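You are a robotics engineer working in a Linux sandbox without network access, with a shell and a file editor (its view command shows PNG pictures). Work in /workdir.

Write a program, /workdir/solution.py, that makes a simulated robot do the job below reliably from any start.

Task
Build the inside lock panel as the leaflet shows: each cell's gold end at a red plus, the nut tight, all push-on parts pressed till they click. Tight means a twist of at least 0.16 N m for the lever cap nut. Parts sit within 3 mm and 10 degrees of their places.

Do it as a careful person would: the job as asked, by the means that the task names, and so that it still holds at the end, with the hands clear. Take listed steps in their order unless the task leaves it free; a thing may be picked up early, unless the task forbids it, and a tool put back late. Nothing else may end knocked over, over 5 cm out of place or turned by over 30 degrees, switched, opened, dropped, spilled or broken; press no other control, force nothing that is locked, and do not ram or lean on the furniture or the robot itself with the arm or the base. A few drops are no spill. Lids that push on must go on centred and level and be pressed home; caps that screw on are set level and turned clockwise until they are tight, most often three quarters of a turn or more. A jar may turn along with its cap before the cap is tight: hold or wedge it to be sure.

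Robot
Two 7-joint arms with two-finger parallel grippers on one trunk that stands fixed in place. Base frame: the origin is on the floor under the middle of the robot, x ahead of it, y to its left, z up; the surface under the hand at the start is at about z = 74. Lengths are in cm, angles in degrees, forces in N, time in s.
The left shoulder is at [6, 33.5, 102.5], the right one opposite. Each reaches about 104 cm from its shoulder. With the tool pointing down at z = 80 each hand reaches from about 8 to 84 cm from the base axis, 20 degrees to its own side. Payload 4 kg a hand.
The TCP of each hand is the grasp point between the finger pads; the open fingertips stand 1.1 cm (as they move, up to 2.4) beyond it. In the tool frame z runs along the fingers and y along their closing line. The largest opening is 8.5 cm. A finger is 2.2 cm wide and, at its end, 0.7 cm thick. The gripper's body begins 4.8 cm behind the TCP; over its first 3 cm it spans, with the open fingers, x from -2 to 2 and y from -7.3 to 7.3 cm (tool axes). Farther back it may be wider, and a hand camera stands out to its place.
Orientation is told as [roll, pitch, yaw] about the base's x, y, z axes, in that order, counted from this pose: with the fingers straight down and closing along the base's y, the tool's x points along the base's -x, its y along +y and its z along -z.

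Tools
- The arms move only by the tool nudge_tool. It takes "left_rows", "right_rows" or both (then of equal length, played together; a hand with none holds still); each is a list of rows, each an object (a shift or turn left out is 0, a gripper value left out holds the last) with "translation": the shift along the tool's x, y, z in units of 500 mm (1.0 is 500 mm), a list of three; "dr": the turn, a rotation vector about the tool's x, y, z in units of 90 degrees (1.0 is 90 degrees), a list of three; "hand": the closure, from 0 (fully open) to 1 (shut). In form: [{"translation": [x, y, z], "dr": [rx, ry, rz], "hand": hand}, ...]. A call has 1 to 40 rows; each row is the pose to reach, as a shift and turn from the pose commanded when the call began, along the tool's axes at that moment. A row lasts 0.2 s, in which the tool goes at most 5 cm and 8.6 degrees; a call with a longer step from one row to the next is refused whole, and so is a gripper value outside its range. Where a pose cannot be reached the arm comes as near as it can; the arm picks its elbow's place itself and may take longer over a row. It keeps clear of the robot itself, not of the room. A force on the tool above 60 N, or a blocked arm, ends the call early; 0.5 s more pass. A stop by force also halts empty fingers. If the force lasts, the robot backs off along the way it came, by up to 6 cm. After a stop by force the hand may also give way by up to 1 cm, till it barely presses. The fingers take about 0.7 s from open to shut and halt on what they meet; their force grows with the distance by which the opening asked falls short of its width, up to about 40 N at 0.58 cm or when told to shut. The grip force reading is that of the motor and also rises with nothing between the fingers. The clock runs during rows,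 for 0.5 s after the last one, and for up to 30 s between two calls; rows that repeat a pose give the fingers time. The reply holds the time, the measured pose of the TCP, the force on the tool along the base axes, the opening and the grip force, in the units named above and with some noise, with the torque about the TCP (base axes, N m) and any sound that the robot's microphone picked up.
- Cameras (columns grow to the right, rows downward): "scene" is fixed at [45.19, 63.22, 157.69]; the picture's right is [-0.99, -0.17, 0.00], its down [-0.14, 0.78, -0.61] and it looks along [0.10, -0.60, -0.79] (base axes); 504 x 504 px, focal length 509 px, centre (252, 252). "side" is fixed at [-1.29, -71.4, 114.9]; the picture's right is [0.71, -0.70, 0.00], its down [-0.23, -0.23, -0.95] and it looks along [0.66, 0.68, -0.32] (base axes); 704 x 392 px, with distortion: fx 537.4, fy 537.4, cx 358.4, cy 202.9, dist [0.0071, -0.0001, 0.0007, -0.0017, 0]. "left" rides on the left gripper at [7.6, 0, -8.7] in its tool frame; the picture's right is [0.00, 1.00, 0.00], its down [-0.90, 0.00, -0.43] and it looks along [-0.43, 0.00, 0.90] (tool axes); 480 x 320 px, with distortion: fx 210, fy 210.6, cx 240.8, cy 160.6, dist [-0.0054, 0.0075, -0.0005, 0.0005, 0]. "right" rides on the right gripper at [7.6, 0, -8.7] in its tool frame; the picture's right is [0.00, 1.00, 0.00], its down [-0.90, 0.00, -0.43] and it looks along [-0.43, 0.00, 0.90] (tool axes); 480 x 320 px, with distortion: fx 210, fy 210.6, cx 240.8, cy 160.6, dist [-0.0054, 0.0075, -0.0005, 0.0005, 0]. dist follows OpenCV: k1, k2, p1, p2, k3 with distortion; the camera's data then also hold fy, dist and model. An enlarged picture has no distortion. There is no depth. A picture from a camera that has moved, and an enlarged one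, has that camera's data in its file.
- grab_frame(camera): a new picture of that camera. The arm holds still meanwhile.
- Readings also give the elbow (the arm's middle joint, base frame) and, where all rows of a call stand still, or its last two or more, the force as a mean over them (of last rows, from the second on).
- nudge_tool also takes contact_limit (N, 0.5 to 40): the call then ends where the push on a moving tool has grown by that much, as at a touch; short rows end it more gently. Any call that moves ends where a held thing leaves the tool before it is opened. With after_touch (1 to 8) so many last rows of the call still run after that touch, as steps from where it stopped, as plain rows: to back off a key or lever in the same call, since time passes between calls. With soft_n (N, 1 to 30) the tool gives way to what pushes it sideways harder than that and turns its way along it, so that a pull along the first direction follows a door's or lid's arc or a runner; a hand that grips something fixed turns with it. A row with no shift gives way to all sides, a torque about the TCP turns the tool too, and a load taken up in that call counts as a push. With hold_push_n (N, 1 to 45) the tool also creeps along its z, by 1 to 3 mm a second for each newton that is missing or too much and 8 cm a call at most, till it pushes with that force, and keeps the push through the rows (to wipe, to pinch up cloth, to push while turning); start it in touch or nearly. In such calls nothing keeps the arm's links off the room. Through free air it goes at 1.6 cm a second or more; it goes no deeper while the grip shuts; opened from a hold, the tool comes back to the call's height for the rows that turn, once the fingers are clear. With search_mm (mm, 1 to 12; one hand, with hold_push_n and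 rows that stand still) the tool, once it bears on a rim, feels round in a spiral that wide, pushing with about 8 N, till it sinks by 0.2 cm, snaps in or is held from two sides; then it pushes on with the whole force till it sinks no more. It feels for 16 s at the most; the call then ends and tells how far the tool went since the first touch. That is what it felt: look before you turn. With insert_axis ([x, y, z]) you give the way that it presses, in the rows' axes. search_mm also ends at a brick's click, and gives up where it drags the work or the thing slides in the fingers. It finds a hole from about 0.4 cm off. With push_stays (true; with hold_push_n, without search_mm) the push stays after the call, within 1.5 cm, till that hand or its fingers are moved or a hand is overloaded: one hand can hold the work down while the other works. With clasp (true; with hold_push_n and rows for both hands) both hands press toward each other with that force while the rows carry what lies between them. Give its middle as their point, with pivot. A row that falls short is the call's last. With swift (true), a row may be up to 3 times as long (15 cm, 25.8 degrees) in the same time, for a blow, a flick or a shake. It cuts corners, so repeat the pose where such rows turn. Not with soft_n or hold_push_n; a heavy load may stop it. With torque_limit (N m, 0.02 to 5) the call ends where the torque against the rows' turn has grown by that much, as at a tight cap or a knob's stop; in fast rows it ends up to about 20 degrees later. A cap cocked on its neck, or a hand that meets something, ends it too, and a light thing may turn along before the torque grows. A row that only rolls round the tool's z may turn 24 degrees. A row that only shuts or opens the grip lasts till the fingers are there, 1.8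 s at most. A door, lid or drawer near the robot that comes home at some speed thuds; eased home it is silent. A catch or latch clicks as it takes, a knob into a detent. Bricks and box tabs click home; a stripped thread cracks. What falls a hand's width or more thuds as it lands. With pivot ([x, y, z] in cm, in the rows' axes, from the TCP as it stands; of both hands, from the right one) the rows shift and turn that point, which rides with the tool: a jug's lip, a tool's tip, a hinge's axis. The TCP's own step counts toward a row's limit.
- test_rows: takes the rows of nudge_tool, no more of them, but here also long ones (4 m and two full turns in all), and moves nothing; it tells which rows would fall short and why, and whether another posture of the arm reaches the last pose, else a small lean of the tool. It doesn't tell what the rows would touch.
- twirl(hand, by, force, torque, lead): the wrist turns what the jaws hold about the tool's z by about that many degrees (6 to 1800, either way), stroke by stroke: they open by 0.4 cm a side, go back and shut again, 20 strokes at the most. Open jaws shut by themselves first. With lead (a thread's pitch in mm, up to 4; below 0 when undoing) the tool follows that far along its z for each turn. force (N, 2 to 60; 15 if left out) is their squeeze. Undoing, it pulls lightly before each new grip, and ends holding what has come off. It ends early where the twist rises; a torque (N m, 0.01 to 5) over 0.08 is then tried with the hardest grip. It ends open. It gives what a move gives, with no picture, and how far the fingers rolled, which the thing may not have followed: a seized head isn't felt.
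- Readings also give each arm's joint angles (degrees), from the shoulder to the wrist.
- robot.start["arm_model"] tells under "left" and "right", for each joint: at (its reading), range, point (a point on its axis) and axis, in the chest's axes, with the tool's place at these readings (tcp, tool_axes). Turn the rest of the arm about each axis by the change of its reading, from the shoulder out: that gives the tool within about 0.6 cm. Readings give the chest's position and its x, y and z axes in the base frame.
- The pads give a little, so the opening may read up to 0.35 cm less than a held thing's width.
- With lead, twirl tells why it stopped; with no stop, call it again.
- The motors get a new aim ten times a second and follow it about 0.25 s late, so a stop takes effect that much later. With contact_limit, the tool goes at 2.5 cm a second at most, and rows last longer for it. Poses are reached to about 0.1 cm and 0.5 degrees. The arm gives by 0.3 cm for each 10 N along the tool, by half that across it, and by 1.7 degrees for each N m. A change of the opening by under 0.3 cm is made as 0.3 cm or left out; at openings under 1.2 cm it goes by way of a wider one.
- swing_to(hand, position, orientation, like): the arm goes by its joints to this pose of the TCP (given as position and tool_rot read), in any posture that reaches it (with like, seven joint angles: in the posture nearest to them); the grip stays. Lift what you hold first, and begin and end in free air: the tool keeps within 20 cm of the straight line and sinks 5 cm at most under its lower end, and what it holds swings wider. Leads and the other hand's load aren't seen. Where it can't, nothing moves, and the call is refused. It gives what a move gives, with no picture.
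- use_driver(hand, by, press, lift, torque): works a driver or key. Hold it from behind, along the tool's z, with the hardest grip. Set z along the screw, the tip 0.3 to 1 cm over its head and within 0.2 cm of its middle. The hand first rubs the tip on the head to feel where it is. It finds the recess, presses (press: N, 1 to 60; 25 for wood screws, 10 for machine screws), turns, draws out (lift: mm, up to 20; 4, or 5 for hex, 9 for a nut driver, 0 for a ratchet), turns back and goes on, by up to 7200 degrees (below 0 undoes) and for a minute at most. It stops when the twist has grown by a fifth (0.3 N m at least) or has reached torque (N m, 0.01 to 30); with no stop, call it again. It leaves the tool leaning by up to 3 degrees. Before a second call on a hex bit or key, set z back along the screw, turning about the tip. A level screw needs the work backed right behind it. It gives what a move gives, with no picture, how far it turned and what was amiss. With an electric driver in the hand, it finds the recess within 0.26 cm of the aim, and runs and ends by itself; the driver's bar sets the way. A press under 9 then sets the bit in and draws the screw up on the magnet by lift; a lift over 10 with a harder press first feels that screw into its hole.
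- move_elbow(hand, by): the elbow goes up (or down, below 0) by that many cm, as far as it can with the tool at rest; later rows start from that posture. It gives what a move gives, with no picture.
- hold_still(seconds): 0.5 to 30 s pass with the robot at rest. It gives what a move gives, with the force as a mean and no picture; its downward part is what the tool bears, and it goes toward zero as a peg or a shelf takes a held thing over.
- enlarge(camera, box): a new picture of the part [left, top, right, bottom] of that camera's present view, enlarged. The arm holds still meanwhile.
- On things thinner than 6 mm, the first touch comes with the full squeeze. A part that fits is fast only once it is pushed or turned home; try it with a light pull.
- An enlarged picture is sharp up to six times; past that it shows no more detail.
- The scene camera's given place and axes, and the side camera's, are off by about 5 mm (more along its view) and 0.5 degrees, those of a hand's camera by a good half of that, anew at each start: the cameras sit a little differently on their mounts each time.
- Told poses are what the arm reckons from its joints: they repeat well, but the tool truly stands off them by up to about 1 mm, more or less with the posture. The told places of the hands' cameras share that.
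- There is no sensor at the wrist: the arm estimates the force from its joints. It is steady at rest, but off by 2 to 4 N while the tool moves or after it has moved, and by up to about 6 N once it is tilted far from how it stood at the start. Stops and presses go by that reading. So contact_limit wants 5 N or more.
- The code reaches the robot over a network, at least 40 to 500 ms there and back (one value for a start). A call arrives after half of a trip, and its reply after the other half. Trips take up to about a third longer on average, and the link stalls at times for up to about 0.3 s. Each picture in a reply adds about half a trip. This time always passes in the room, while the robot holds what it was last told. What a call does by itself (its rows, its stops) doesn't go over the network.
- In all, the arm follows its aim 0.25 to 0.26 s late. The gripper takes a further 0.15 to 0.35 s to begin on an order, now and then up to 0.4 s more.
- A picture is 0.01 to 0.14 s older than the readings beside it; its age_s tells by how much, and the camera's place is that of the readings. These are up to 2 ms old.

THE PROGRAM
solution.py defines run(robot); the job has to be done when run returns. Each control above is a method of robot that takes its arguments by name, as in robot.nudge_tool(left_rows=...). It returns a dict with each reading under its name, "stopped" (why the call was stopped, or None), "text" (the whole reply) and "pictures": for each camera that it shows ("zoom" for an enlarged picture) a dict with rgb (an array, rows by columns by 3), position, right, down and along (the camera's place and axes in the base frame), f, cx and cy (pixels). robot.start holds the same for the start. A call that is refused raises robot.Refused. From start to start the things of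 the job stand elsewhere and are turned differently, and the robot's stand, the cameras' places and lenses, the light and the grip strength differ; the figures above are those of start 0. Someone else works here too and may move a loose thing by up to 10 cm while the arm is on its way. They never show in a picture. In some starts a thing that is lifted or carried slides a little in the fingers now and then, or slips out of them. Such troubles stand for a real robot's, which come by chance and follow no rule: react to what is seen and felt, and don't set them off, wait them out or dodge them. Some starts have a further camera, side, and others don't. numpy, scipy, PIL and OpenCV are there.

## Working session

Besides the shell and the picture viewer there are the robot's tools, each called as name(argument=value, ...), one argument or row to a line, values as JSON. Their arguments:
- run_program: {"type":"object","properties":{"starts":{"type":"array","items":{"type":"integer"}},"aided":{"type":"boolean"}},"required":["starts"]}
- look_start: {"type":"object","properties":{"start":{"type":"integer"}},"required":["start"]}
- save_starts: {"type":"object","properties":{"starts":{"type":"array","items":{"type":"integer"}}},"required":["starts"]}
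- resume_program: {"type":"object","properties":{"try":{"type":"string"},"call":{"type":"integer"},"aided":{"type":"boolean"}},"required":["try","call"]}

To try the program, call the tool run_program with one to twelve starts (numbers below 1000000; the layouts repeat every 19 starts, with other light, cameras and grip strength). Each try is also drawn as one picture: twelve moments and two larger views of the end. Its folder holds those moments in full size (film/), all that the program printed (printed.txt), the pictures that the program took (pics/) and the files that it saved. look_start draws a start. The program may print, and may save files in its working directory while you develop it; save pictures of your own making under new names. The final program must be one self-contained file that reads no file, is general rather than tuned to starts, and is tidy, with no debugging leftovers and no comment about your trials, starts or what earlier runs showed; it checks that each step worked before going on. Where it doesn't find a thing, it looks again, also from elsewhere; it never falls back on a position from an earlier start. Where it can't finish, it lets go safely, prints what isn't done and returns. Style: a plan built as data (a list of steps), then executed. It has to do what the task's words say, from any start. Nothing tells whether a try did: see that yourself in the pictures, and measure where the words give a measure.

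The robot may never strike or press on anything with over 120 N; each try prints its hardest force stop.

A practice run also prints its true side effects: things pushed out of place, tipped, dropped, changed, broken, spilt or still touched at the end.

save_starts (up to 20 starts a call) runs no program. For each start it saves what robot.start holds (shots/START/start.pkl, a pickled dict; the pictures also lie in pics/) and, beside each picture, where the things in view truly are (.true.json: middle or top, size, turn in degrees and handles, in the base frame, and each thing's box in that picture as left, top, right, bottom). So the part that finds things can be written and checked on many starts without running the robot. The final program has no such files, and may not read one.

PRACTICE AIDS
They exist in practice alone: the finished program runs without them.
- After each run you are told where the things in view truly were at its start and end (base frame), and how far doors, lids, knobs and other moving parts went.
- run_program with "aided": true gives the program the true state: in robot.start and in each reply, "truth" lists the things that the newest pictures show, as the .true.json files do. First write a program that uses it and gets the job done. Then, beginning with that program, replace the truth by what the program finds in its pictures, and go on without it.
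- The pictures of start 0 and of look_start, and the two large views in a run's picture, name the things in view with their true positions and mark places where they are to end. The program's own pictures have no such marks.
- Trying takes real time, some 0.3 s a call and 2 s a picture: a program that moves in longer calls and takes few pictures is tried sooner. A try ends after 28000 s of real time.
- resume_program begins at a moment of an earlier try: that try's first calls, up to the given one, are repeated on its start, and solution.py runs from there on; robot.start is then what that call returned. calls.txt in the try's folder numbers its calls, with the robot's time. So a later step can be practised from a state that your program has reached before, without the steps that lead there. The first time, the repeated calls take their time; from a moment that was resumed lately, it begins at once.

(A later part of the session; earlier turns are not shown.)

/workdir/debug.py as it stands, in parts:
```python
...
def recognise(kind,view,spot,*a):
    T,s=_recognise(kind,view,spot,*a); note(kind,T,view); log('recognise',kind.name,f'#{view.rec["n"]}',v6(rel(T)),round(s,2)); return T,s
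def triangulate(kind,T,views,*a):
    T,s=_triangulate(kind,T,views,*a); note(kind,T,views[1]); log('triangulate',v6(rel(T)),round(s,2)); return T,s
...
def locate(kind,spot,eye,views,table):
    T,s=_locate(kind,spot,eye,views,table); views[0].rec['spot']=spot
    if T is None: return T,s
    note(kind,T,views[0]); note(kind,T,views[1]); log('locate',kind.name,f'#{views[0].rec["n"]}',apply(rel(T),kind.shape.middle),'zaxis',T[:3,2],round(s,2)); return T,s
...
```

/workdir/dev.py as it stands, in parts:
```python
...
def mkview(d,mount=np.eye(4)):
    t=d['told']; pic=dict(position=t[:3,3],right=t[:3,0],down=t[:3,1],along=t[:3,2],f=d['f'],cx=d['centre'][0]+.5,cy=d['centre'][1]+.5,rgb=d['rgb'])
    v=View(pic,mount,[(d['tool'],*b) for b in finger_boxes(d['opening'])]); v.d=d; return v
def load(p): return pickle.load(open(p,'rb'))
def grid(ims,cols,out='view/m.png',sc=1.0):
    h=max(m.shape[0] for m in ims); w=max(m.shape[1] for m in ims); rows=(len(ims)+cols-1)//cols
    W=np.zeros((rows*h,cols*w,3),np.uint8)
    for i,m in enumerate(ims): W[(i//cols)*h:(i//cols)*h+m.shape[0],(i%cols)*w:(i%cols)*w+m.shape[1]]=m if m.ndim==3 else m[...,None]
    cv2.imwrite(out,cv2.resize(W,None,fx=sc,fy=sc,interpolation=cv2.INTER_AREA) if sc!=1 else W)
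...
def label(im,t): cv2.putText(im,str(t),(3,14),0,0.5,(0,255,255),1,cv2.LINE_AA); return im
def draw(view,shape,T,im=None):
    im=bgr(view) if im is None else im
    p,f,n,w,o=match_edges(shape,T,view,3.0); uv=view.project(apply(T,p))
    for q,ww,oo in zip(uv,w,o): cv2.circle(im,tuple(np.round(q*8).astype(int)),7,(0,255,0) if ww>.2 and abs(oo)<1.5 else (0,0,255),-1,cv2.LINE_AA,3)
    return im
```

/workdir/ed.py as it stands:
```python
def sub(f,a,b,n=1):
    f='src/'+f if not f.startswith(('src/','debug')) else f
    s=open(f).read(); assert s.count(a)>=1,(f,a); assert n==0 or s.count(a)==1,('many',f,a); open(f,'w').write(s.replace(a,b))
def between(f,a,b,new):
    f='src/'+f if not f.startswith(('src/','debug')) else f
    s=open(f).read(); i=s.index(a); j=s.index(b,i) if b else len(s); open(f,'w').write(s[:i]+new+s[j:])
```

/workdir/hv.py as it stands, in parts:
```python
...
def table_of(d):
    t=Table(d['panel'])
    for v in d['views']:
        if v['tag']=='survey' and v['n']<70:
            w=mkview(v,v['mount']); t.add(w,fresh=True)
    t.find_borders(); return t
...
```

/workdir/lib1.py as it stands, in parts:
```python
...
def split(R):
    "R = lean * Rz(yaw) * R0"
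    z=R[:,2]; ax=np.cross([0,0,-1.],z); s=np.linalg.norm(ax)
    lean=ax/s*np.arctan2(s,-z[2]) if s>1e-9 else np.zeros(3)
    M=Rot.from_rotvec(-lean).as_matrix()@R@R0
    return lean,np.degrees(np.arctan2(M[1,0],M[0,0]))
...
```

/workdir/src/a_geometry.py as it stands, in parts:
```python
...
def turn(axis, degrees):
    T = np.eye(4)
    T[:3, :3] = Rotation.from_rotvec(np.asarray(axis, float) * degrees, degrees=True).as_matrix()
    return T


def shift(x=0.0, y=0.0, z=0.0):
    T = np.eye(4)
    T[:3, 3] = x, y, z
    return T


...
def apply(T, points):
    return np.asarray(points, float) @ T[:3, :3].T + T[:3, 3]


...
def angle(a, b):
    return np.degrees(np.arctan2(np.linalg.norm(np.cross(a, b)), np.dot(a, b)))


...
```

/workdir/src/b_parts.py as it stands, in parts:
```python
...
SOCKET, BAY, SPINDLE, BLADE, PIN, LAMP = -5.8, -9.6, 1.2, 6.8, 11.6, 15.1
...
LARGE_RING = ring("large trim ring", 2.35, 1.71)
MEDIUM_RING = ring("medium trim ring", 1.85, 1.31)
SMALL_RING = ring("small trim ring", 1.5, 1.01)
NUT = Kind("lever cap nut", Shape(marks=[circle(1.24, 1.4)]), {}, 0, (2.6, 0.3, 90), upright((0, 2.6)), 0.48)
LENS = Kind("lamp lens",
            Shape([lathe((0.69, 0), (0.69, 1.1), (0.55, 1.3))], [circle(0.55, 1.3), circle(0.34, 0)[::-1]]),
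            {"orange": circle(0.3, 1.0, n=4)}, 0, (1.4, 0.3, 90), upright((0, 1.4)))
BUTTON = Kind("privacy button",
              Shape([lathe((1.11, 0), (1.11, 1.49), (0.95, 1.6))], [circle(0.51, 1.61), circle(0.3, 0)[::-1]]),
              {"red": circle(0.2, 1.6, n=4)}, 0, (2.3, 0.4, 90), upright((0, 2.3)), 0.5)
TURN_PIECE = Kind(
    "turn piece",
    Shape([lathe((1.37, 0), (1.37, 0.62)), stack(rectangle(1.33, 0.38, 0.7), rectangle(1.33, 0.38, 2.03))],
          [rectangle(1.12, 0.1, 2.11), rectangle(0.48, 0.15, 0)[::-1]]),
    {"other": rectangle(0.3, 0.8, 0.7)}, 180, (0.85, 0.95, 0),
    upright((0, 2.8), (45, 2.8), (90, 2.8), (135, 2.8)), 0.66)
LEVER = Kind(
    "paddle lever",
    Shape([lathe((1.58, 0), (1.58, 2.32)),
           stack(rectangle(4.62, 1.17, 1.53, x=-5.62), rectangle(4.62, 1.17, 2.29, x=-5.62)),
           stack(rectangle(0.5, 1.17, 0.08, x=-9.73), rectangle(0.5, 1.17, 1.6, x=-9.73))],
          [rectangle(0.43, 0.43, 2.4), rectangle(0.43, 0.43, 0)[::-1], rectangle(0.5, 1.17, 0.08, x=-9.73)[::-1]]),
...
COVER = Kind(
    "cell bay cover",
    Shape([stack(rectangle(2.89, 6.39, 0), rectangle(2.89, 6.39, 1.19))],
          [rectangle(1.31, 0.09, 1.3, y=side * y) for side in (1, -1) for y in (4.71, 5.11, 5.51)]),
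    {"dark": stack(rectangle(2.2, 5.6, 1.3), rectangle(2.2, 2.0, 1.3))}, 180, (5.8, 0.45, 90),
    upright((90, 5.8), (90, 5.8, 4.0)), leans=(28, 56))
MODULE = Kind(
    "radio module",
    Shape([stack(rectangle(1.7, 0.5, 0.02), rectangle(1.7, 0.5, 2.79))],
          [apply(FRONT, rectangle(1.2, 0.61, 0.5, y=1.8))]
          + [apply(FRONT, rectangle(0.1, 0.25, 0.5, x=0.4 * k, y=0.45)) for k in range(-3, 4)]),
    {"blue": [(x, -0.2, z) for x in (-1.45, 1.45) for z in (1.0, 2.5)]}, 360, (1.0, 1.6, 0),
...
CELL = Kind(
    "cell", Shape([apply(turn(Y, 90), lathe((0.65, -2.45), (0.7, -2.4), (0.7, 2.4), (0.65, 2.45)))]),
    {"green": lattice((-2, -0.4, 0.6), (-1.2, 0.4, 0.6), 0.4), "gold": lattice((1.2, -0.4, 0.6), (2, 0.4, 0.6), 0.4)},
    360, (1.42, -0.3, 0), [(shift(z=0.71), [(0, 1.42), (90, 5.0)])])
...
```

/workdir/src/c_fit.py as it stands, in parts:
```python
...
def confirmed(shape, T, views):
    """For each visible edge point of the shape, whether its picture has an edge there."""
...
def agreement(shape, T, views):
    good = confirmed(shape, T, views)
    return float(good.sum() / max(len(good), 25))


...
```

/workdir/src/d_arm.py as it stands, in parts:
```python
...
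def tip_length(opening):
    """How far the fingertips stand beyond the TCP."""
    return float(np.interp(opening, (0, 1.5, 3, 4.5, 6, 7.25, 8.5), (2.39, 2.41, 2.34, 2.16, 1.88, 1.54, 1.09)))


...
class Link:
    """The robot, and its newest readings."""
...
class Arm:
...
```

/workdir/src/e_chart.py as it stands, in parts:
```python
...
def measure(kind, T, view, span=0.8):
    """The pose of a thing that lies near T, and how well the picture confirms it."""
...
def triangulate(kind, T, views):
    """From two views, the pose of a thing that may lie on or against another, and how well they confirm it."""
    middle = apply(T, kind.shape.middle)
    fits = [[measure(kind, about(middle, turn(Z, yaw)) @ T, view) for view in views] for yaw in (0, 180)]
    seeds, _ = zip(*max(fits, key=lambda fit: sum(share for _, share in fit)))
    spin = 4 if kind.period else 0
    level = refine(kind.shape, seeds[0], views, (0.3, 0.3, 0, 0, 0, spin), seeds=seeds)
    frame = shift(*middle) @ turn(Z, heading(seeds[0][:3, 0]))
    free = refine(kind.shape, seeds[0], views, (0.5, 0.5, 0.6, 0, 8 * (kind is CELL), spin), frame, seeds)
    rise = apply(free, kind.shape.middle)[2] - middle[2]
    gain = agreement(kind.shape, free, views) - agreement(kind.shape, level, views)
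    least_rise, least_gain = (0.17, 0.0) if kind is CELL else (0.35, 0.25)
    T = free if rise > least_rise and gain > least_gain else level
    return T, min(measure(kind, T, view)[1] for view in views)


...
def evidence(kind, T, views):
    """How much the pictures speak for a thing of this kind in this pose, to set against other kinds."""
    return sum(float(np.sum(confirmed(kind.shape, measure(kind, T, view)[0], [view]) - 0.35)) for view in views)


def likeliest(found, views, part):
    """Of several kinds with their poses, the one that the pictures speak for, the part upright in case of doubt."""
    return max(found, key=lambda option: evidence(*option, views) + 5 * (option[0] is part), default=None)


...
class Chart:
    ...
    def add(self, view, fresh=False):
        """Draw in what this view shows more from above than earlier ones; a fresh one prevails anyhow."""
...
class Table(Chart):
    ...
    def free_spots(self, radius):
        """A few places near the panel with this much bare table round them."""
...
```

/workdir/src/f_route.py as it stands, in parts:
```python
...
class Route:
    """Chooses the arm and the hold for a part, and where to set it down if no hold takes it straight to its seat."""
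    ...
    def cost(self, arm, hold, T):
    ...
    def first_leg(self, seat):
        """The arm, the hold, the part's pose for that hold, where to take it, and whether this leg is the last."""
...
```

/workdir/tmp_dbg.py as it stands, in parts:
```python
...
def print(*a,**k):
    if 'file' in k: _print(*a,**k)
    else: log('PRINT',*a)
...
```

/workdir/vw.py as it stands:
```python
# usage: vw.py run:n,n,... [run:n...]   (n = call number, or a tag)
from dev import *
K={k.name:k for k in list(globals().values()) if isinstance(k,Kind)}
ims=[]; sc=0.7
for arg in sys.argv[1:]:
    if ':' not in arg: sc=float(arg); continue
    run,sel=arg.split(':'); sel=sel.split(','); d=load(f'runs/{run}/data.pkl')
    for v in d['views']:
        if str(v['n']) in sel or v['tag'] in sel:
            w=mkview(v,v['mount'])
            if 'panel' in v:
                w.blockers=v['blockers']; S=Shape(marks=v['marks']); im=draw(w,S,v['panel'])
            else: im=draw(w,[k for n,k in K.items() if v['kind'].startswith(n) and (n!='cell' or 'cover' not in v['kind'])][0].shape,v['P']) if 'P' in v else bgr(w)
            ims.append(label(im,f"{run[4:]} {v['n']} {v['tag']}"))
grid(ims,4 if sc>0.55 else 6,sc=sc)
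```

View /workdir/view/m.png

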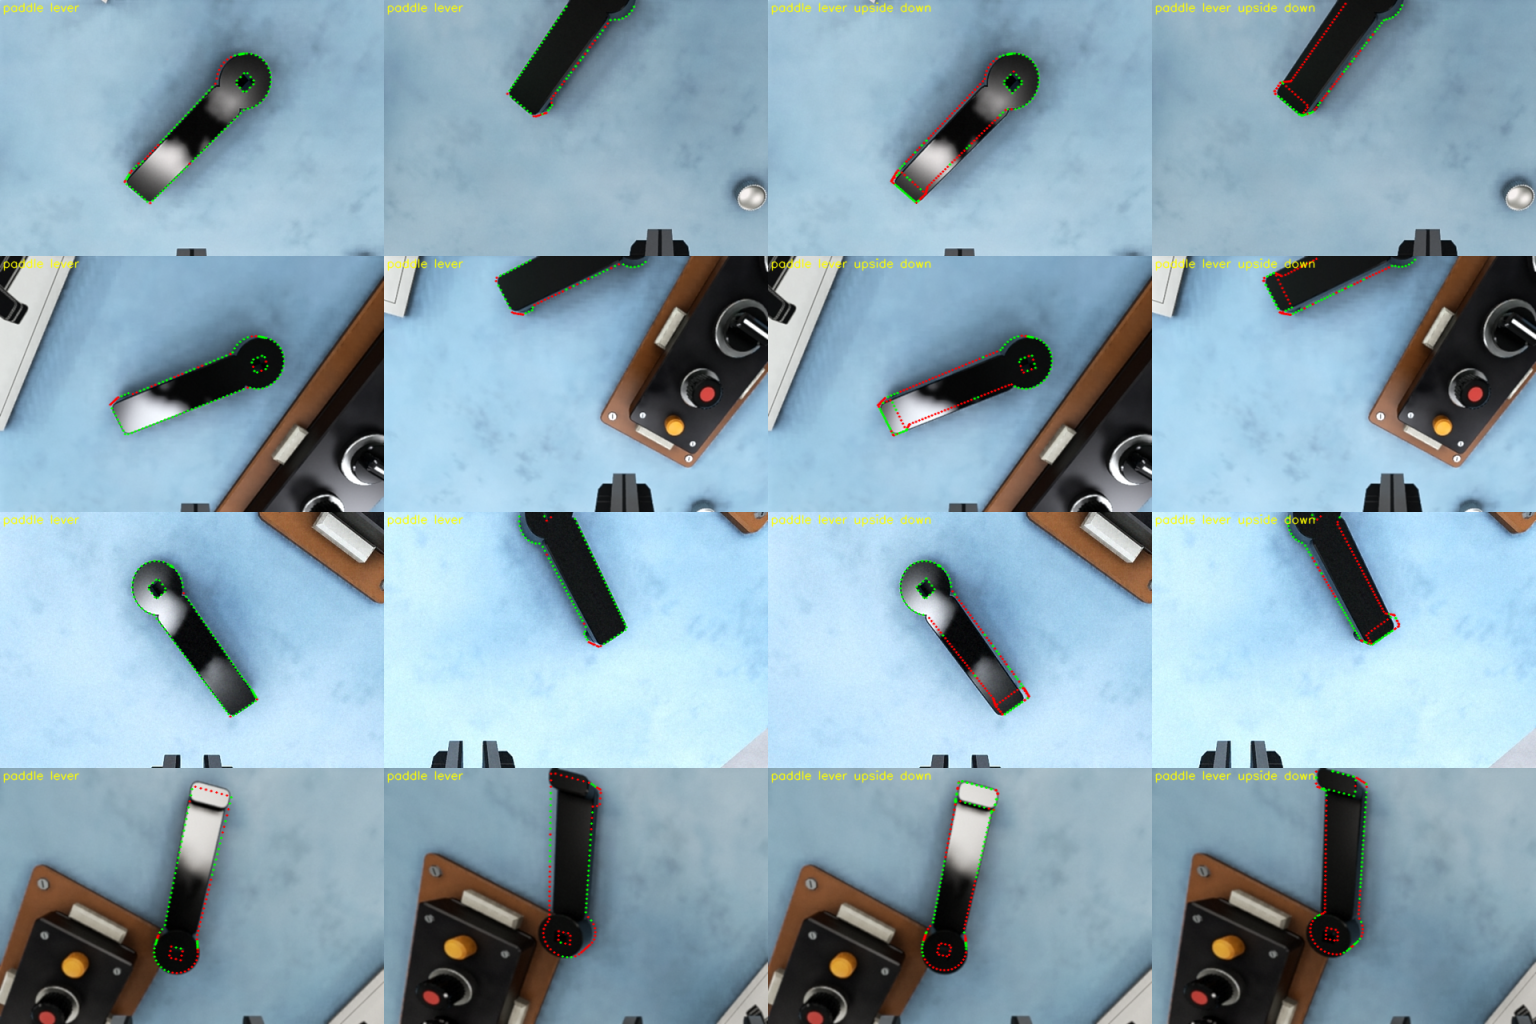

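```bash
cd /workdir && cat > ev0.py <<'E'
from dev import *
np.set_printoptions(precision=2,suppress=True)
PARTS=[NUT,LENS,BUTTON,TURN_PIECE,MODULE,LEVER,LARGE_RING,MEDIUM_RING,SMALL_RING]
if not os.path.exists('ev.pkl'):
  cs=[]
  for f in sorted(glob.glob('runs/03[1-9]*/data.pkl')):
    d=load(f); V=d['views']
    for a,b in zip(V,V[1:]):
        if a['tag']=='examine' and b['tag']=='examine' and 'kind' in a and 'kind' in b and b['n']-a['n']==2 and a['truth']:
            p=[p for p in PARTS if a['kind'].startswith(p.name)]
            if not p: continue
            t=[t for t in a['truth'] if t['name'].endswith(p[0].name)]
            if t and np.hypot(*(np.array(t[0]['centre'])-b['P'][:3,3])[:2])<p[0].shape.size/2+1.5: cs.append((f[5:-9],p[0].name,a,b,d['panel'],t[0]))
  pickle.dump(cs,open('ev.pkl','wb')); del d,V,cs
res=[]
for run,name,a,b,panel,t in load('ev.pkl'):
    part=[p for p in PARTS if p.name==name][0]
    views=[mkview(x,x['mount']) for x in (a,b)]; spot=np.array([*t['centre'][:2],panel[2,3]]); out=[]
    for k in [part]+part.fallen:
        T,s=recognise(k,views[0],spot)
        if s<k.sure: continue
        P,s2=triangulate(k,T,views)
        if s2>0.8*k.sure: out.append((k.name[len(name)+1:],round(angle(P[:3,2],Z)),evidence(k,P,views),float((confirmed(k.shape,P,views)-.35).sum())))
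    res.append((run,a['n'],name,t['tilt'],round(t['centre'][2]-panel[2,3],1),out))
pickle.dump(res,open('ev_res.pkl','wb'))
E
time ./py ev0.py; cat > ev1.py <<'E'
import pickle,collections
res=pickle.load(open('ev_res.pkl','rb'))
print(len(res),collections.Counter(r[2] for r in res))
for w in (0,0.5,1):
  for bias in (0,5):
    bad=[]; none=0
    for run,n,name,tilt,z,out in res:
        if not out: none+=1; continue
        best=max(out,key=lambda o:(1-w)*o[2]+w*o[3]+bias*(o[0]==''))
        ok=abs(best[1]-tilt)<35 or (name=='radio module') or ('ring' in name and abs(best[1]-(180-tilt))<35)
        if not ok: bad.append((run,n,name,tilt,z,[(o[0],round(o[2]),round(o[3])) for o in out]))
    print(w,bias,len(bad),'none',none)
    if bias==5 and w<1:
        for b in bad: print('   ',*b)
print([(r[0],r[1],r[2],r[3],r[4]) for r in res if not r[5]])
E
./py ev1.py
```

```text
316 Counter({'radio module': 67, 'turn piece': 52, 'lamp lens': 37, 'privacy button': 35, 'lever cap nut': 32, 'paddle lever': 27, 'small trim ring': 24, 'large trim ring': 21, 'medium trim ring': 21})
0 0 6 none 13
0 5 5 none 13
    031_start37 671 paddle lever 0 1.3 [('', 59, 53), ('upside down', 64, 20)]
    033_start55 739 turn piece 0 1.0 [('on its side', 21, -6), ('upside down', 37, 0)]
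    033_start55 827 paddle lever 0 1.2 [('', 98, 114), ('upside down', 105, 18)]
    036_start27 683 turn piece 0 1.1 [('on its end', 17, -19), ('upside down', 24, 8)]
    039_start12 2004 paddle lever 175 1.7 [('', 50, 11)]
0.5 0 3 none 13
0.5 5 3 none 13
    033_start55 739 turn piece 0 1.0 [('on its side', 21, -6), ('upside down', 37, 0)]
    036_start27 683 turn piece 0 1.1 [('on its end', 17, -19), ('upside down', 24, 8)]
    039_start12 2004 paddle lever 175 1.7 [('', 50, 11)]
1 0 3 none 13
1 5 3 none 13
[('032_start50', 139, 'radio module', 2, np.float64(3.4)), ('032_start50', 207, 'radio module', 2, np.float64(3.4)), ('032_start50', 247, 'radio module', 2, np.float64(3.4)), ('032_start50', 267, 'radio module', 2, np.float64(3.4)), ('032_start50', 287, 'radio module', 2, np.float64(3.4)), ('032_start50', 307, 'radio module', 2, np.float64(3.4)), ('032_start50', 322, 'radio module', 2, np.float64(3.4)), ('032_start55', 116, 'radio module', 97, np.float64(2.7)), ('032_start55', 139, 'radio module', 101, np.float64(2.7)), ('032_start55', 161, 'radio module', 104, np.float64(2.7)), ('032_start55', 180, 'radio module', 108, np.float64(2.7)), ('032_start55', 200, 'radio module', 111, np.float64(2.7)), ('039_start12', 2343, 'lever cap nut', 0, np.float64(0.7))]
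real	6m9.516s
user	6m2.570s
sys	0m1.156s
```

```bash
cd /workdir && cat > ev2.py <<'E'
from dev import *
import collections
K={k.name:k for p in [NUT,LENS,BUTTON,TURN_PIECE,MODULE,LEVER,LARGE_RING,MEDIUM_RING,SMALL_RING,CELL,COVER] for k in [p]+p.fallen}
S=collections.defaultdict(list)
for f in sorted(glob.glob('runs/03[1-9]*/data.pkl')):
    d=load(f); V=d['views']
    for a,b in zip(V,V[1:]):
        if a['tag']=='examine' and b['tag']=='examine' and 'kind' in a and 'kind' in b and b['n']-a['n']==2 and a['truth'] and b['kind'] in K:
            k=K[b['kind']]; t=[t for t in a['truth'] if (k.name.startswith(t['name'].replace('battery ','')) or t['name'].endswith(k.name)) and np.hypot(*(np.array(t['centre'])-apply(b['P'],k.shape.middle))[:2])<0.6]
            if t and (abs(t[0]['tilt']-angle(b['P'][:3,2],Z))<20 or k in (MODULE,CELL)):
                S[k.name].append(round(agreement(k.shape,b['P'],[mkview(x,x['mount']) for x in (a,b)])/k.sure,2))
for k,v in S.items(): print(k,K[k].sure,len(v),[float(x) for x in sorted(v)[:7]],np.median(v))
E
time ./py ev2.py
```

```text
radio module 0.58 36 [1.36, 1.41, 1.44, 1.45, 1.46, 1.46, 1.46] 1.5750000000000002
cell 0.58 164 [0.92, 0.95, 1.02, 1.14, 1.19, 1.19, 1.2] 1.63
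cell bay cover 0.58 42 [1.53, 1.56, 1.56, 1.57, 1.57, 1.58, 1.58] 1.72
large trim ring 0.72 21 [1.08, 1.08, 1.17, 1.2, 1.21, 1.22, 1.24] 1.25
medium trim ring 0.72 21 [1.18, 1.19, 1.2, 1.2, 1.2, 1.21, 1.22] 1.23
small trim ring 0.72 23 [1.06, 1.13, 1.14, 1.15, 1.16, 1.18, 1.18] 1.23
lamp lens 0.58 21 [1.08, 1.29, 1.47, 1.48, 1.5, 1.54, 1.54] 1.63
privacy button 0.5 21 [1.24, 1.25, 1.27, 1.32, 1.33, 1.36, 1.39] 1.43
turn piece 0.66 24 [0.95, 0.98, 1.01, 1.02, 1.02, 1.04, 1.08] 1.16
paddle lever 0.58 16 [1.04, 1.09, 1.1, 1.12, 1.13, 1.15, 1.18] 1.2
lever cap nut 0.48 25 [0.93, 0.99, 1.07, 1.09, 1.17, 1.18, 1.18] 1.3
lamp lens on its side 0.46 6 [1.24, 1.36, 1.39, 1.46, 1.49, 1.56] 1.4249999999999998
turn piece on its side 0.46 3 [1.46, 1.5, 1.62] 1.5
lamp lens upside down 0.46 2 [1.64, 2.11] 1.875
privacy button upside down 0.35 1 [1.43] 1.43
turn piece upside down 0.46 1 [1.32] 1.32
lever cap nut upside down 0.62 3 [1.18, 1.24, 1.27] 1.24
lever cap nut on its side 0.68 4 [1.01, 1.28, 1.35, 1.36] 1.315
radio module on a short edge 0.46 3 [0.4, 1.73, 1.88] 1.73
turn piece on its end 0.46 1 [1.03] 1.03
real	0m6.303s
user	0m2.838s
sys	0m2.843s
```

```bash
cd /workdir && ./py - <<'E'
from ed import *
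sub('e_chart.py',"""    return T, min(measure(kind, T, view)[1] for view in views)
""","""    return T, min(agreement(kind.shape, T, views), *(measure(kind, T, view)[1] for view in views))
""")
sub('e_chart.py',"""    return sum(float(np.sum(confirmed(kind.shape, measure(kind, T, view)[0], [view]) - 0.35)) for view in views)
""","""    singly = [confirmed(kind.shape, measure(kind, T, view)[0], [view]) for view in views]
    return float(np.sum(np.concatenate([confirmed(kind.shape, T, views), *singly]) - 0.35)) / 2
""")
E
cat rt1.py; cat nc4.py
```

```text
exec(open('hv.py').read().split("if __name__")[0]); np.set_printoptions(precision=2,suppress=True,linewidth=200)
d=load('runs/031_start30/data.pkl'); t=table_of(d)
class R: start=load('shots/11/start.pkl')
link=Link(R); arms=[Arm(link,'right'),Arm(link,'left')]
for kind,T,seat in((COVER,shift(10.74,-17.05)@turn(Z,173.2),shift(0,BAY,3.2)),(MODULE,shift(-.1,SOCKET,2.0),shift(0,SOCKET,1.33)),(LENS.fallen[0],shift(4.8,3,.7)@LENS.fallen[0].rests[0][0],shift(0,LAMP,3.5)),(LENS.fallen[0],shift(-7.4,4.6,0)@turn(Z,90)@LENS.fallen[0].rests[0][0],shift(0,LAMP,3.5)),(CELL,shift(.3,SLOTS[1],3.5)@turn(Z,40),shift(0,SLOTS[1],2.58)),(LEVER,shift(10.7,-8)@turn(Z,90),shift(0,SPINDLE,4.3))):
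    t0=time.process_time(); r=Route(t,arms,kind,d['panel']@T,[]); a,h,P,g,last=r.first_leg(d['panel']@seat); W=inverse(d['panel'])@P@h.tool
    print(kind.name,a.name,round(h.width,2),h.fits,W[:3,3],'z',W[:3,2],'y',W[:3,1],round(r.cost(a,h,P),1),last,round(time.process_time()-t0,1))
from nc import *
import re
np.set_printoptions(precision=2,suppress=True)
K={k.name:k for k in list(globals().values()) if isinstance(k,Kind)}
def cases(pats):
  for run in sorted(sum((glob.glob(f'runs/{r}*') for r in pats),[])):
    run=run[5:]; d=load(f'runs/{run}/data.pkl'); L=open(f'runs/{run}/log.txt').read().split('\n')
    ns={}; fresh=False; plan=make_plan(d['polarity']); done=[]; 
    for l in L:
        m=re.search(r'FIND (.*) #',l)
        if m: kind=m[1]
        if 'INJECT' in l: fresh=True
        m=re.search(r'(DONE|GAVE UP) (.*)',l)
        if m:
            s=[s for s in plan if s.kind.name==m[2]][0]; plan.remove(s)
            if m[1]=='DONE': done=done+[s]
        m=re.search(r'newcomer #(\d+)',l)
        if m: ns[int(m[1])]=(kind,fresh,done); fresh=False
    V=d['views']
    for v,c in charts(run):
        if v['n'] not in ns: ref=c; continue
        kind,fresh,done=ns[v['n']]; k=K[kind]; i=[j for j,x in enumerate(V) if x is not None and x['n']==v['n']][0]
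        ts=[t for t in v['truth'] if t['name'].endswith(k.name) and abs(t['centre'][0]-d['panel'][0,3])<5.6 and abs(t['centre'][1]-d['panel'][1,3])<19 and t['centre'][2]>74 and not any(s.kind is k and np.linalg.norm(t['centre']-(d['panel']@s.seat)[:3,3])<0.45 for s in done)]
        yield run,d,k,fresh,done,v,ref,c,ts,V[i+1:i+3]
if __name__=='__main__':
    out=[]
    for run,d,k,fresh,done,v,ref,c,ts,nx in cases(sys.argv[1:]):
        s=c.newcomer(ref,k.shape.size); eye=mkview(v,v['mount']).eye
        if (s is None)!=(not ts): print('MISMATCH',run,v['n'],k.name,s,[t['centre'] for t in ts])
        elif ts and fresh:
            t=np.array(ts[0]['centre']); p=eye+(t-eye)*(s[2]-eye[2])/(t[2]-eye[2]); out.append(f"{k.name.split()[-1]} {np.linalg.norm((s-p)[:2]):.1f}")
    print(', '.join(sorted(out)))
```

```bash
cd /workdir && cat hv.py | head -30; cat exp2.py; cat > rt2.py <<'E'
exec(open('hv.py').read().split("if __name__")[0]); np.set_printoptions(precision=2,suppress=True,linewidth=200)
d=load('runs/031_start30/data.pkl'); t=table_of(d)
class R: start=load('shots/11/start.pkl')
link=Link(R); arms=[Arm(link,'right'),Arm(link,'left')]
spot=t.free_spots(7)[0]; print(spot[:3,3]-d['panel'][:3,3])
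for kind in LEVER.fallen+LARGE_RING.fallen+SMALL_RING.fallen:
  for yaw in (0,100,200):
    T=spot@turn(Z,yaw)@kind.rests[0][0]
    t0=time.process_time(); r=Route(t,arms,kind,T,[])
    try: a,h,P,g,last=r.first_leg(d['panel'])
    except Trouble as e: print(kind.name,yaw,e); continue
    W=P@h.tool; G=None if g is None else g@h.tool
    print(kind.name,yaw,a.name,round(h.width,2),'rough',h.rough,'z',W[:3,2],'y',W[:3,1],round(r.cost(a,h,P),1),'->',None if G is None else (G[:3,2],G[:3,1],round(G[2,3]-74,1)),last,round(time.process_time()-t0,1))
E
./py rt2.py
```

```text
exec(open('dev.py').read()); ims=[]
def table_of(d):
    t=Table(d['panel'])
    for v in d['views']:
        if v['tag']=='survey' and v['n']<70:
            w=mkview(v,v['mount']); t.add(w,fresh=True)
    t.find_borders(); return t
if __name__=='__main__':
  for run in sys.argv[1:]:
    d=load(f'runs/{run}/data.pkl'); t=table_of(d)
    im=np.ascontiguousarray((np.minimum(t.colour,2)*120).astype(np.uint8)[:,:,::-1])
    for h,c in((0.1,(0,255,255)),(6,(0,128,255)),(15,(0,0,255))):
        cv2.drawContours(im,cv2.findContours((t.heights>h).astype(np.uint8),cv2.RETR_LIST,cv2.CHAIN_APPROX_NONE)[0],-1,c,1)
    ims.append(label(im,run))
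  grid(ims,4,sc=0.7)

# fault injection: let each part go once above the panel
import zlib
_insert=Builder.insert; DROPPED=set()
def insert(self,arm,step):
    if id(step) not in DROPPED and not (step.kind is CELL and len(DROPPED) in(2,3)):
        rng=np.random.default_rng(zlib.crc32(repr((len(DROPPED),np.round(self.panel[:3,3],3).tolist())).encode())); DROPPED.add(id(step))
        off=np.zeros(3) if rng.random()<0.45 else np.array([rng.uniform(-3,1),rng.uniform(-4,4),0]); h=step.clear+2.5+rng.uniform(0,2.5)
        T=shift(*off+h*Z)@self.panel@step.seat; T[2,3]=max(T[2,3],self.table.level+self.table.at(self.table.heights,T[:3,3])+1.6) if off.any() else T[2,3]
        self.travel(arm,T@inverse(arm.load.pose)); log('INJECT DROP',step.kind.name,off,round(h,1)); arm.grip(arm.opening+1.5); arm.grip(0)
        arm.move(shift(z=4)@arm.pose); r=self.link.call('enlarge',camera=arm.name,box=[0,0,480,320])
        ts=[t for t in r.get('truth',[]) if t['name'].endswith(step.kind.name)]
        for t in sorted(ts,key=lambda t:-t['centre'][2])[:1]: log('TRUTH',np.array(t['centre'])-self.panel[:3,3],'tilt',t['tilt'],'seat',step.seat[:3,3])
        raise Trouble('injected drop')
    DROPPED.add(id(step))
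    return _insert(self,arm,step)
Builder.insert=insert
_fit=Builder.fit; _find=Bench.find
class Skip(Exception): pass
def find(self,part):
    try: return _find(self,part)
    except Trouble:
        D.miss=getattr(D,'miss',0)+1
        if D.miss>=2: raise Skip()
        raise
Bench.find=find
def fit(self,step):
    D.miss=0
    try: _fit(self,step)
    except (Skip,Trouble): D.depth=0; log('GAVE UP',step.kind.name); self.recover([])
Builder.fit=fit
_print=print
def print(*a,**k):
    if 'file' in k: _print(*a,**k)
    else: log('PRINT',*a)
_make_plan=make_plan
def make_plan(p): return [s for i,s in enumerate(_make_plan(p)) if i in SUBSET]
[-13.5   5.    0. ]
paddle lever upside down 0 right 3.2 rough False z [-0.  0. -1.] y [-0. -1.  0.] 0.1 -> (array([-0., -0., -1.]), array([ 0.87, -0.5 ,  0.  ]), np.float64(2.5)) False 1.2
paddle lever upside down 100 left 3.2 rough False z [-0.  0. -1.] y [-0.98 -0.17  0.  ] 0.1 -> (array([ 0.,  0., -1.]), array([-1.,  0.,  0.]), np.float64(2.5)) False 1.2
paddle lever upside down 200 right 3.2 rough False z [-0. -0. -1.] y [ 0.34 -0.94  0.  ] 0.0 -> (array([ 0.,  0., -1.]), array([-0.87,  0.5 ,  0.  ]), np.float64(2.5)) False 1.2
paddle lever on its left side 0 right 2.35 rough False z [-0.  0. -1.] y [-0. -1.  0.] 0.1 -> (array([-0., -0., -1.]), array([ 1., -0.,  0.]), np.float64(2.5)) False 1.3
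paddle lever on its left side 100 right 2.35 rough False z [ 0.1  -0.56 -0.82] y [0.98 0.17 0.  ] 0.8 -> (array([ 0.2 , -0.8 , -0.56]), array([-0.8 , -0.46,  0.37]), np.float64(10.8)) True 0.3
paddle lever on its left side 200 left 2.35 rough False z [ 0.54  0.2  -0.82] y [ 0.34 -0.94  0.  ] 1.2 -> (array([ 0.23,  0.8 , -0.56]), array([-0.93, -0.  , -0.37]), np.float64(10.8)) True 1.3
paddle lever on its right side 0 right 2.35 rough False z [-0.  0. -1.] y [-0. -1.  0.] 0.1 -> (array([-0., -0., -1.]), array([ 1., -0.,  0.]), np.float64(2.5)) False 1.3
paddle lever on its right side 100 right 2.35 rough False z [ 0.1  -0.56 -0.82] y [0.98 0.17 0.  ] 0.8 -> (array([ 0.58,  0.59, -0.56]), array([ 0.46, -0.8 , -0.37]), np.float64(10.8)) True 0.3
paddle lever on its right side 200 left 2.35 rough False z [ 0.54  0.2  -0.82] y [ 0.34 -0.94  0.  ] 1.2 -> (array([ 0.23, -0.8 , -0.56]), array([ 0.93, -0.  ,  0.37]), np.float64(10.8)) True 1.4
large trim ring on its edge 0 right 4.7 rough False z [ 0.57  0.   -0.82] y [0. 1. 0.] 0.8 -> (array([ 0.32,  0.56, -0.77]), array([ 0.87, -0.5 ,  0.  ]), np.float64(2.4)) True 0.4
large trim ring on its edge 100 right 4.7 rough False z [-0.1   0.56 -0.82] y [-0.98 -0.17  0.  ] 0.8 -> (array([ 0.32,  0.56, -0.77]), array([ 0.87, -0.5 ,  0.  ]), np.float64(2.4)) True 0.5
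large trim ring on its edge 200 left 4.7 rough False z [-0.54 -0.2  -0.82] y [-0.34  0.94  0.  ] 1.1 -> (array([-0.32,  0.56, -0.77]), array([-0.87, -0.5 ,  0.  ]), np.float64(2.4)) True 0.5
small trim ring on its edge 0 right 3.0 rough False z [ 0.57  0.   -0.82] y [0. 1. 0.] 0.8 -> (array([ 0.32,  0.56, -0.77]), array([ 0.87, -0.5 ,  0.  ]), np.float64(2.5)) True 2.4
small trim ring on its edge 100 right 3.0 rough False z [-0.1   0.56 -0.82] y [0.98 0.17 0.  ] 1.2 -> (array([ 0.  ,  0.64, -0.77]), array([-1.,  0.,  0.]), np.float64(2.5)) True 2.4
small trim ring on its edge 200 left 3.0 rough False z [-0.54 -0.2  -0.82] y [-0.34  0.94  0.  ] 1.1 -> (array([-0.32,  0.56, -0.77]), array([-0.87, -0.5 ,  0.  ]), np.float64(2.5)) True 2.4
```

```bash
cd /workdir && cat lg.sh; ./lg.sh 039_start11 1560 1640 'INJECT|TRUTH|newcomer|locate|PRINT|FIND' | cut -c1-170 | head -20; ./lg.sh 039_start12 0 9999 'INJECT|TRUTH|newcomer|locate|PRINT|FIND|GAVE' | grep -B3 -A12 '#1161' | cut -c1-170;  ./lg.sh 039_start10 2690 2790 'INJECT|TRUTH|newcomer|locate|PRINT|FIND|recog' | cut -c1-170 | head -20
```

```text
#!/bin/sh
# lg.sh run from to : compact log
awk -v a=$2 -v b=$3 '$1>=a && $1<=b' runs/$1/log.txt | grep -E "${4:-INJECT|TRUTH|recogn|triang|route|TROUBLE|picked|stopped|DONE}" | grep -v -E "(pick|set_down|insert) TROUBLE|recognise.* 0.0$|recognise.* 0.[1-3][0-9]?$" | sed -E 's/ cpu.*//; s/ +/ /g; s/privacy |lamp |lever cap |radio //; s/ fits (True|False)//; s/\[ ?(-?[0-9.]+) (-?[0-9.]+) (-?[0-9.]+) [^]]*\]/[\1 \2 \3]/; s/recognise/rec/; s/triangulate/tri/' | cut -c1-110
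 1566.5 INJECT DROP large trim ring [ 3.15 11.19 9.71]
 1570.2 PRINT Trouble: injected drop.
 1576.5 TRUTH [4.51 7.6 2.88] tilt 56
 1576.5 FIND large trim ring #860
 2698.7 INJECT DROP turn piece [ 9.79 -1.06 20.08]
 2702.2 PRINT Trouble: injected drop.
 2717.8 TRUTH [15.89 -1.08 1.01] tilt 122
 2717.8 FIND turn piece #1451
 2729.2 rec turn piece #1454 [15.72 -0.82 -0.] 0.45
 2729.2 rec turn piece on its side #1454 [15.23 -0.53 1.49] 0.66
 2729.2 rec turn piece on its end #1454 [16.26 -1.33 1.37] 0.48
 2729.2 rec turn piece upside down #1454 [15.7 -0.86 2.11] 0.53
 2732.5 PRINT Trouble: no hand can take the turn piece on its side where it lies.
 2732.5 FIND turn piece #1456
 2737.3 rec turn piece #1458 [15.64 -0.95 -0.] 0.43
 2737.3 rec turn piece on its side #1458 [15.24 -0.51 1.49] 0.66
 2737.3 rec turn piece on its end #1458 [15.22 0.68 1.37] 0.46
 2737.3 rec turn piece upside down #1458 [15.69 -0.81 2.11] 0.5
 2740.7 PRINT Trouble: no hand can take the turn piece on its side where it lies.
 2740.7 FIND turn piece #1460
 2744.9 rec turn piece #1462 [15.64 -0.94 -0.] 0.4
 2744.9 rec turn piece on its side #1462 [15.26 -0.53 1.49] 0.63
 2744.9 rec turn piece on its end #1462 [15.94 -2.01 1.37] 0.41
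 2744.9 rec turn piece upside down #1462 [15.71 -0.83 2.11] 0.5
```

```bash
cd /workdir && ./py - <<'E'
from dev import *
for run,a,b in(('039_start11',855,960),('039_start12',1120,1200)):
    d=load(f'runs/{run}/data.pkl'); print([(v['n'],v['tag'][:8]) for v in d['views'] if a<=v['n']<=b])
E
grep -n -E "INJECT DROP medium|GAVE" runs/039_start12/log.txt; ./py vw.py 039_start11:860,863,867,871 039_start12:1159,1161,1165,1169 039_start10:1451,1454,1456,1458 0.75
```

```text
[(860, 'look_rou'), (862, 'examine'), (864, 'look_rou'), (866, 'examine'), (868, 'look_rou'), (870, 'examine'), (872, 'look_rou'), (874, 'examine'), (876, 'look_rou'), (879, 'survey'), (881, 'survey'), (883, 'survey'), (885, 'survey'), (887, 'survey'), (889, 'survey'), (892, 'survey'), (894, 'survey'), (896, 'survey'), (898, 'survey'), (900, 'survey'), (902, 'survey'), (905, 'examine'), (907, 'look_rou'), (910, 'examine'), (912, 'look_rou'), (915, 'examine'), (917, 'look_rou'), (920, 'examine'), (922, 'examine'), (924, 'examine'), (926, 'look_rou'), (928, 'examine'), (930, 'examine'), (933, 'examine'), (935, 'look_rou'), (938, 'examine'), (940, 'look_rou'), (942, 'examine'), (944, 'look_rou'), (946, 'examine'), (948, 'look_rou'), (951, 'survey'), (953, 'survey'), (955, 'survey'), (957, 'survey'), (959, 'survey')]
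[(1120, 'align'), (1130, 'overview'), (1133, 'examine'), (1135, 'examine'), (1138, 'confirm'), (1143, 'confirm'), (1146, 'inspect'), (1155, 'look_rou'), (1157, 'examine'), (1159, 'look_rou'), (1161, 'examine'), (1163, 'look_rou'), (1165, 'examine'), (1167, 'look_rou'), (1169, 'examine'), (1171, 'look_rou'), (1174, 'survey'), (1176, 'survey'), (1178, 'survey'), (1180, 'survey'), (1182, 'survey'), (1184, 'survey'), (1187, 'survey'), (1189, 'survey'), (1191, 'survey'), (1193, 'survey'), (1195, 'survey'), (1197, 'survey'), (1200, 'examine')]
677: 2189.3     INJECT DROP medium trim ring [-7.48 36.82 12.  ]
710: 2436.3 GAVE UP medium trim ring #1282
1378: 4532.1 GAVE UP lever cap nut #2395
```

View /workdir/view/m.png

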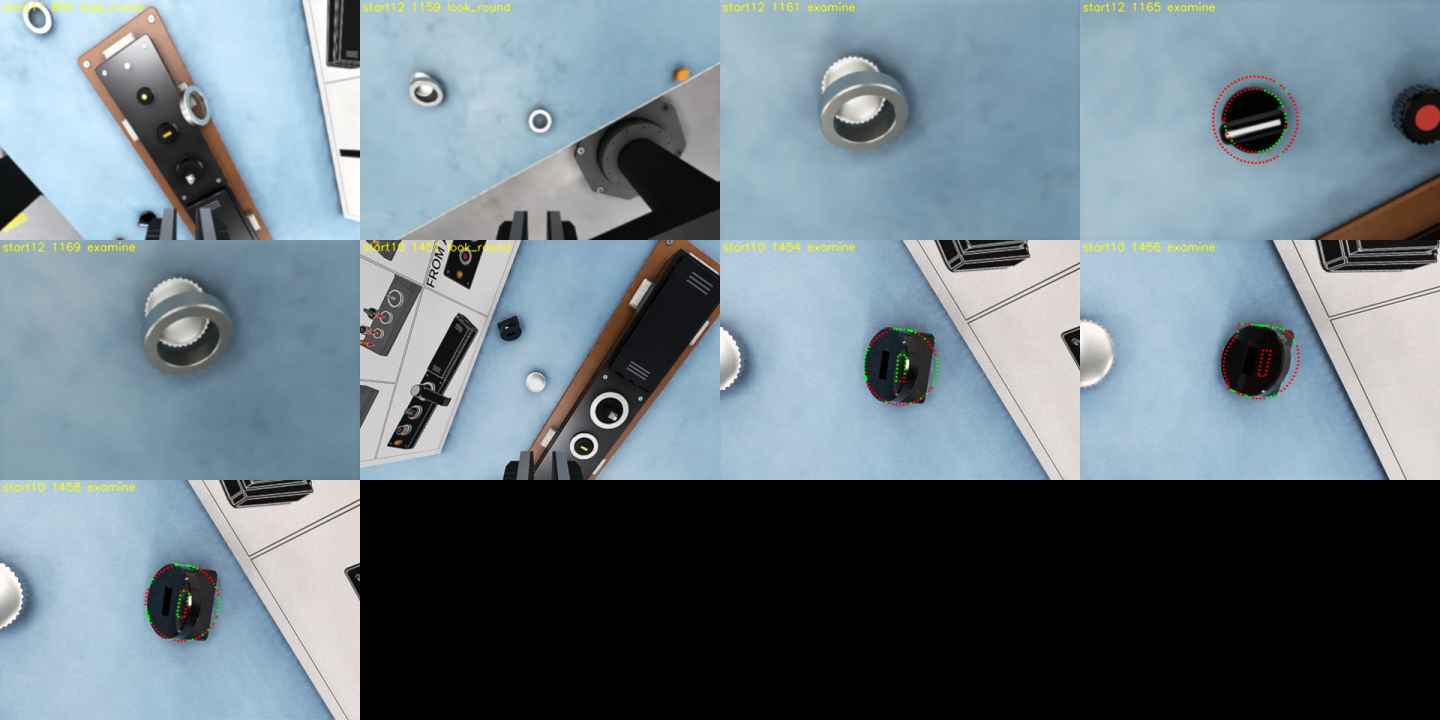

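```bash
cd /workdir && cat > la0.py <<'E'
exec(open('hv.py').read().split("if __name__")[0]); np.set_printoptions(precision=2,suppress=True,linewidth=200)
class R: start=load('shots/11/start.pkl')
link=Link(R); arms=[Arm(link,'right'),Arm(link,'left')]
def route(t,k,T,d):
    r=Route(t,arms,k,T,[])
    try: a,h,P,g,last=r.first_leg(d['panel']@shift(0,BLADE,3.5))
    except Trouble as e: print(e); return
    W=P@h.tool; print('   route',a.name,round(h.width,2),'fits',h.fits,'rough',h.rough,'at',(W@shift(z=tip_length(h.width)))[:3,3]-d['panel'][:3,3],'z',W[:3,2],'y',W[:3,1],round(r.cost(a,h,P),1),last)
for run,ns,part in(('039_start12',(1161,1169),MEDIUM_RING),('039_start11',None,LARGE_RING),('039_start10',(1454,1456),TURN_PIECE),('038_start114',(533,535),SMALL_RING)):
    d=load(f'runs/{run}/data.pkl'); t=table_of(d); V={v['n']:v for v in d['views']}
    for v in d['views']:
        if v['tag'] in('look_round','examine') and ns and v['n']<=ns[0]: t.add(mkview(v,v['mount']),fresh=True) if v['n']>ns[0]-40 else 0
    if ns is None:
        ns=[v['n'] for v in d['views'] if 860<v['n']<1100 and v['tag'] in('find_on_panel',)][:2]; print(ns)
        if len(ns)<2: continue
    views=[mkview(V[n],V[n]['mount']) for n in ns]; tr=[x for x in V[ns[0]]['truth'] if x['name'].endswith(part.name)][0]
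    print(run,'truth',np.array(tr['centre'])-d['panel'][:3,3],tr['tilt'],'baseline',views[0].eye-views[1].eye)
    spot=np.array([*tr['centre'][:2],d['panel'][2,3]+2.0])+(0.4,-0.3,0); found=[]
    for k in [part]+part.fallen:
        t0=time.process_time(); T,s=locate(k,spot,spot+30*Z,views,t); print('  ',k.name,apply(T,k.shape.middle)-d['panel'][:3,3],round(angle(T[:3,2],Z)),round(s,2),round(evidence(k,T,views)),f'{time.process_time()-t0:.0f}s')
        if s>0.4: found.append((k,T))
    best=likeliest(found,views,part)
    if best: route(t,*best,d); ims+=[label(draw(v,best[0].shape,best[1]),best[0].name) for v in views]
grid(ims,4,sc=0.75)
E
./py la0.py
```

```text
039_start12 truth [-6.79 36.48  1.38] 38 baseline [-0.31 -1.8  -0.04]
   medium trim ring [-6.9  36.53  1.7 ] 55 0.71 95 5s
   medium trim ring on its edge [-7.22 36.63  1.39] 125 0.54 65 8s
   route left 3.7 fits False rough False at [-6.56 36.41  1.25] z [-0.34  0.04 -0.94] y [-0.27 -0.96  0.05] 1.4 False
[]
039_start10 truth [15.89 -1.08  1.01] 122 baseline [ 7.18 -5.39  0.03]
   turn piece [15.61 -0.82  1.79] 1 0.44 20 9s
   turn piece on its side [15.91 -1.12  0.61] 119 0.58 53 9s
   turn piece on its end [15.87 -0.79  1.93] 74 0.35 14 10s
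   turn piece upside down [15.69 -0.92  0.01] 178 0.5 25 8s
   route left 3.4 fits False rough True at [15.88 -1.1   0.47] z [ 0.34  0.   -0.94] y [ 0.  1. -0.] 1.1 False
038_start114 truth [ 4.8  -0.04  2.3 ] 90 baseline [ 6.44  6.38 -0.07]
   small trim ring [4.89 0.11 2.56] 61 0.36 11 5s
   small trim ring on its edge [4.8  0.01 2.09] 89 0.75 61 7s
no hand can take the small trim ring on its edge where it lies
```

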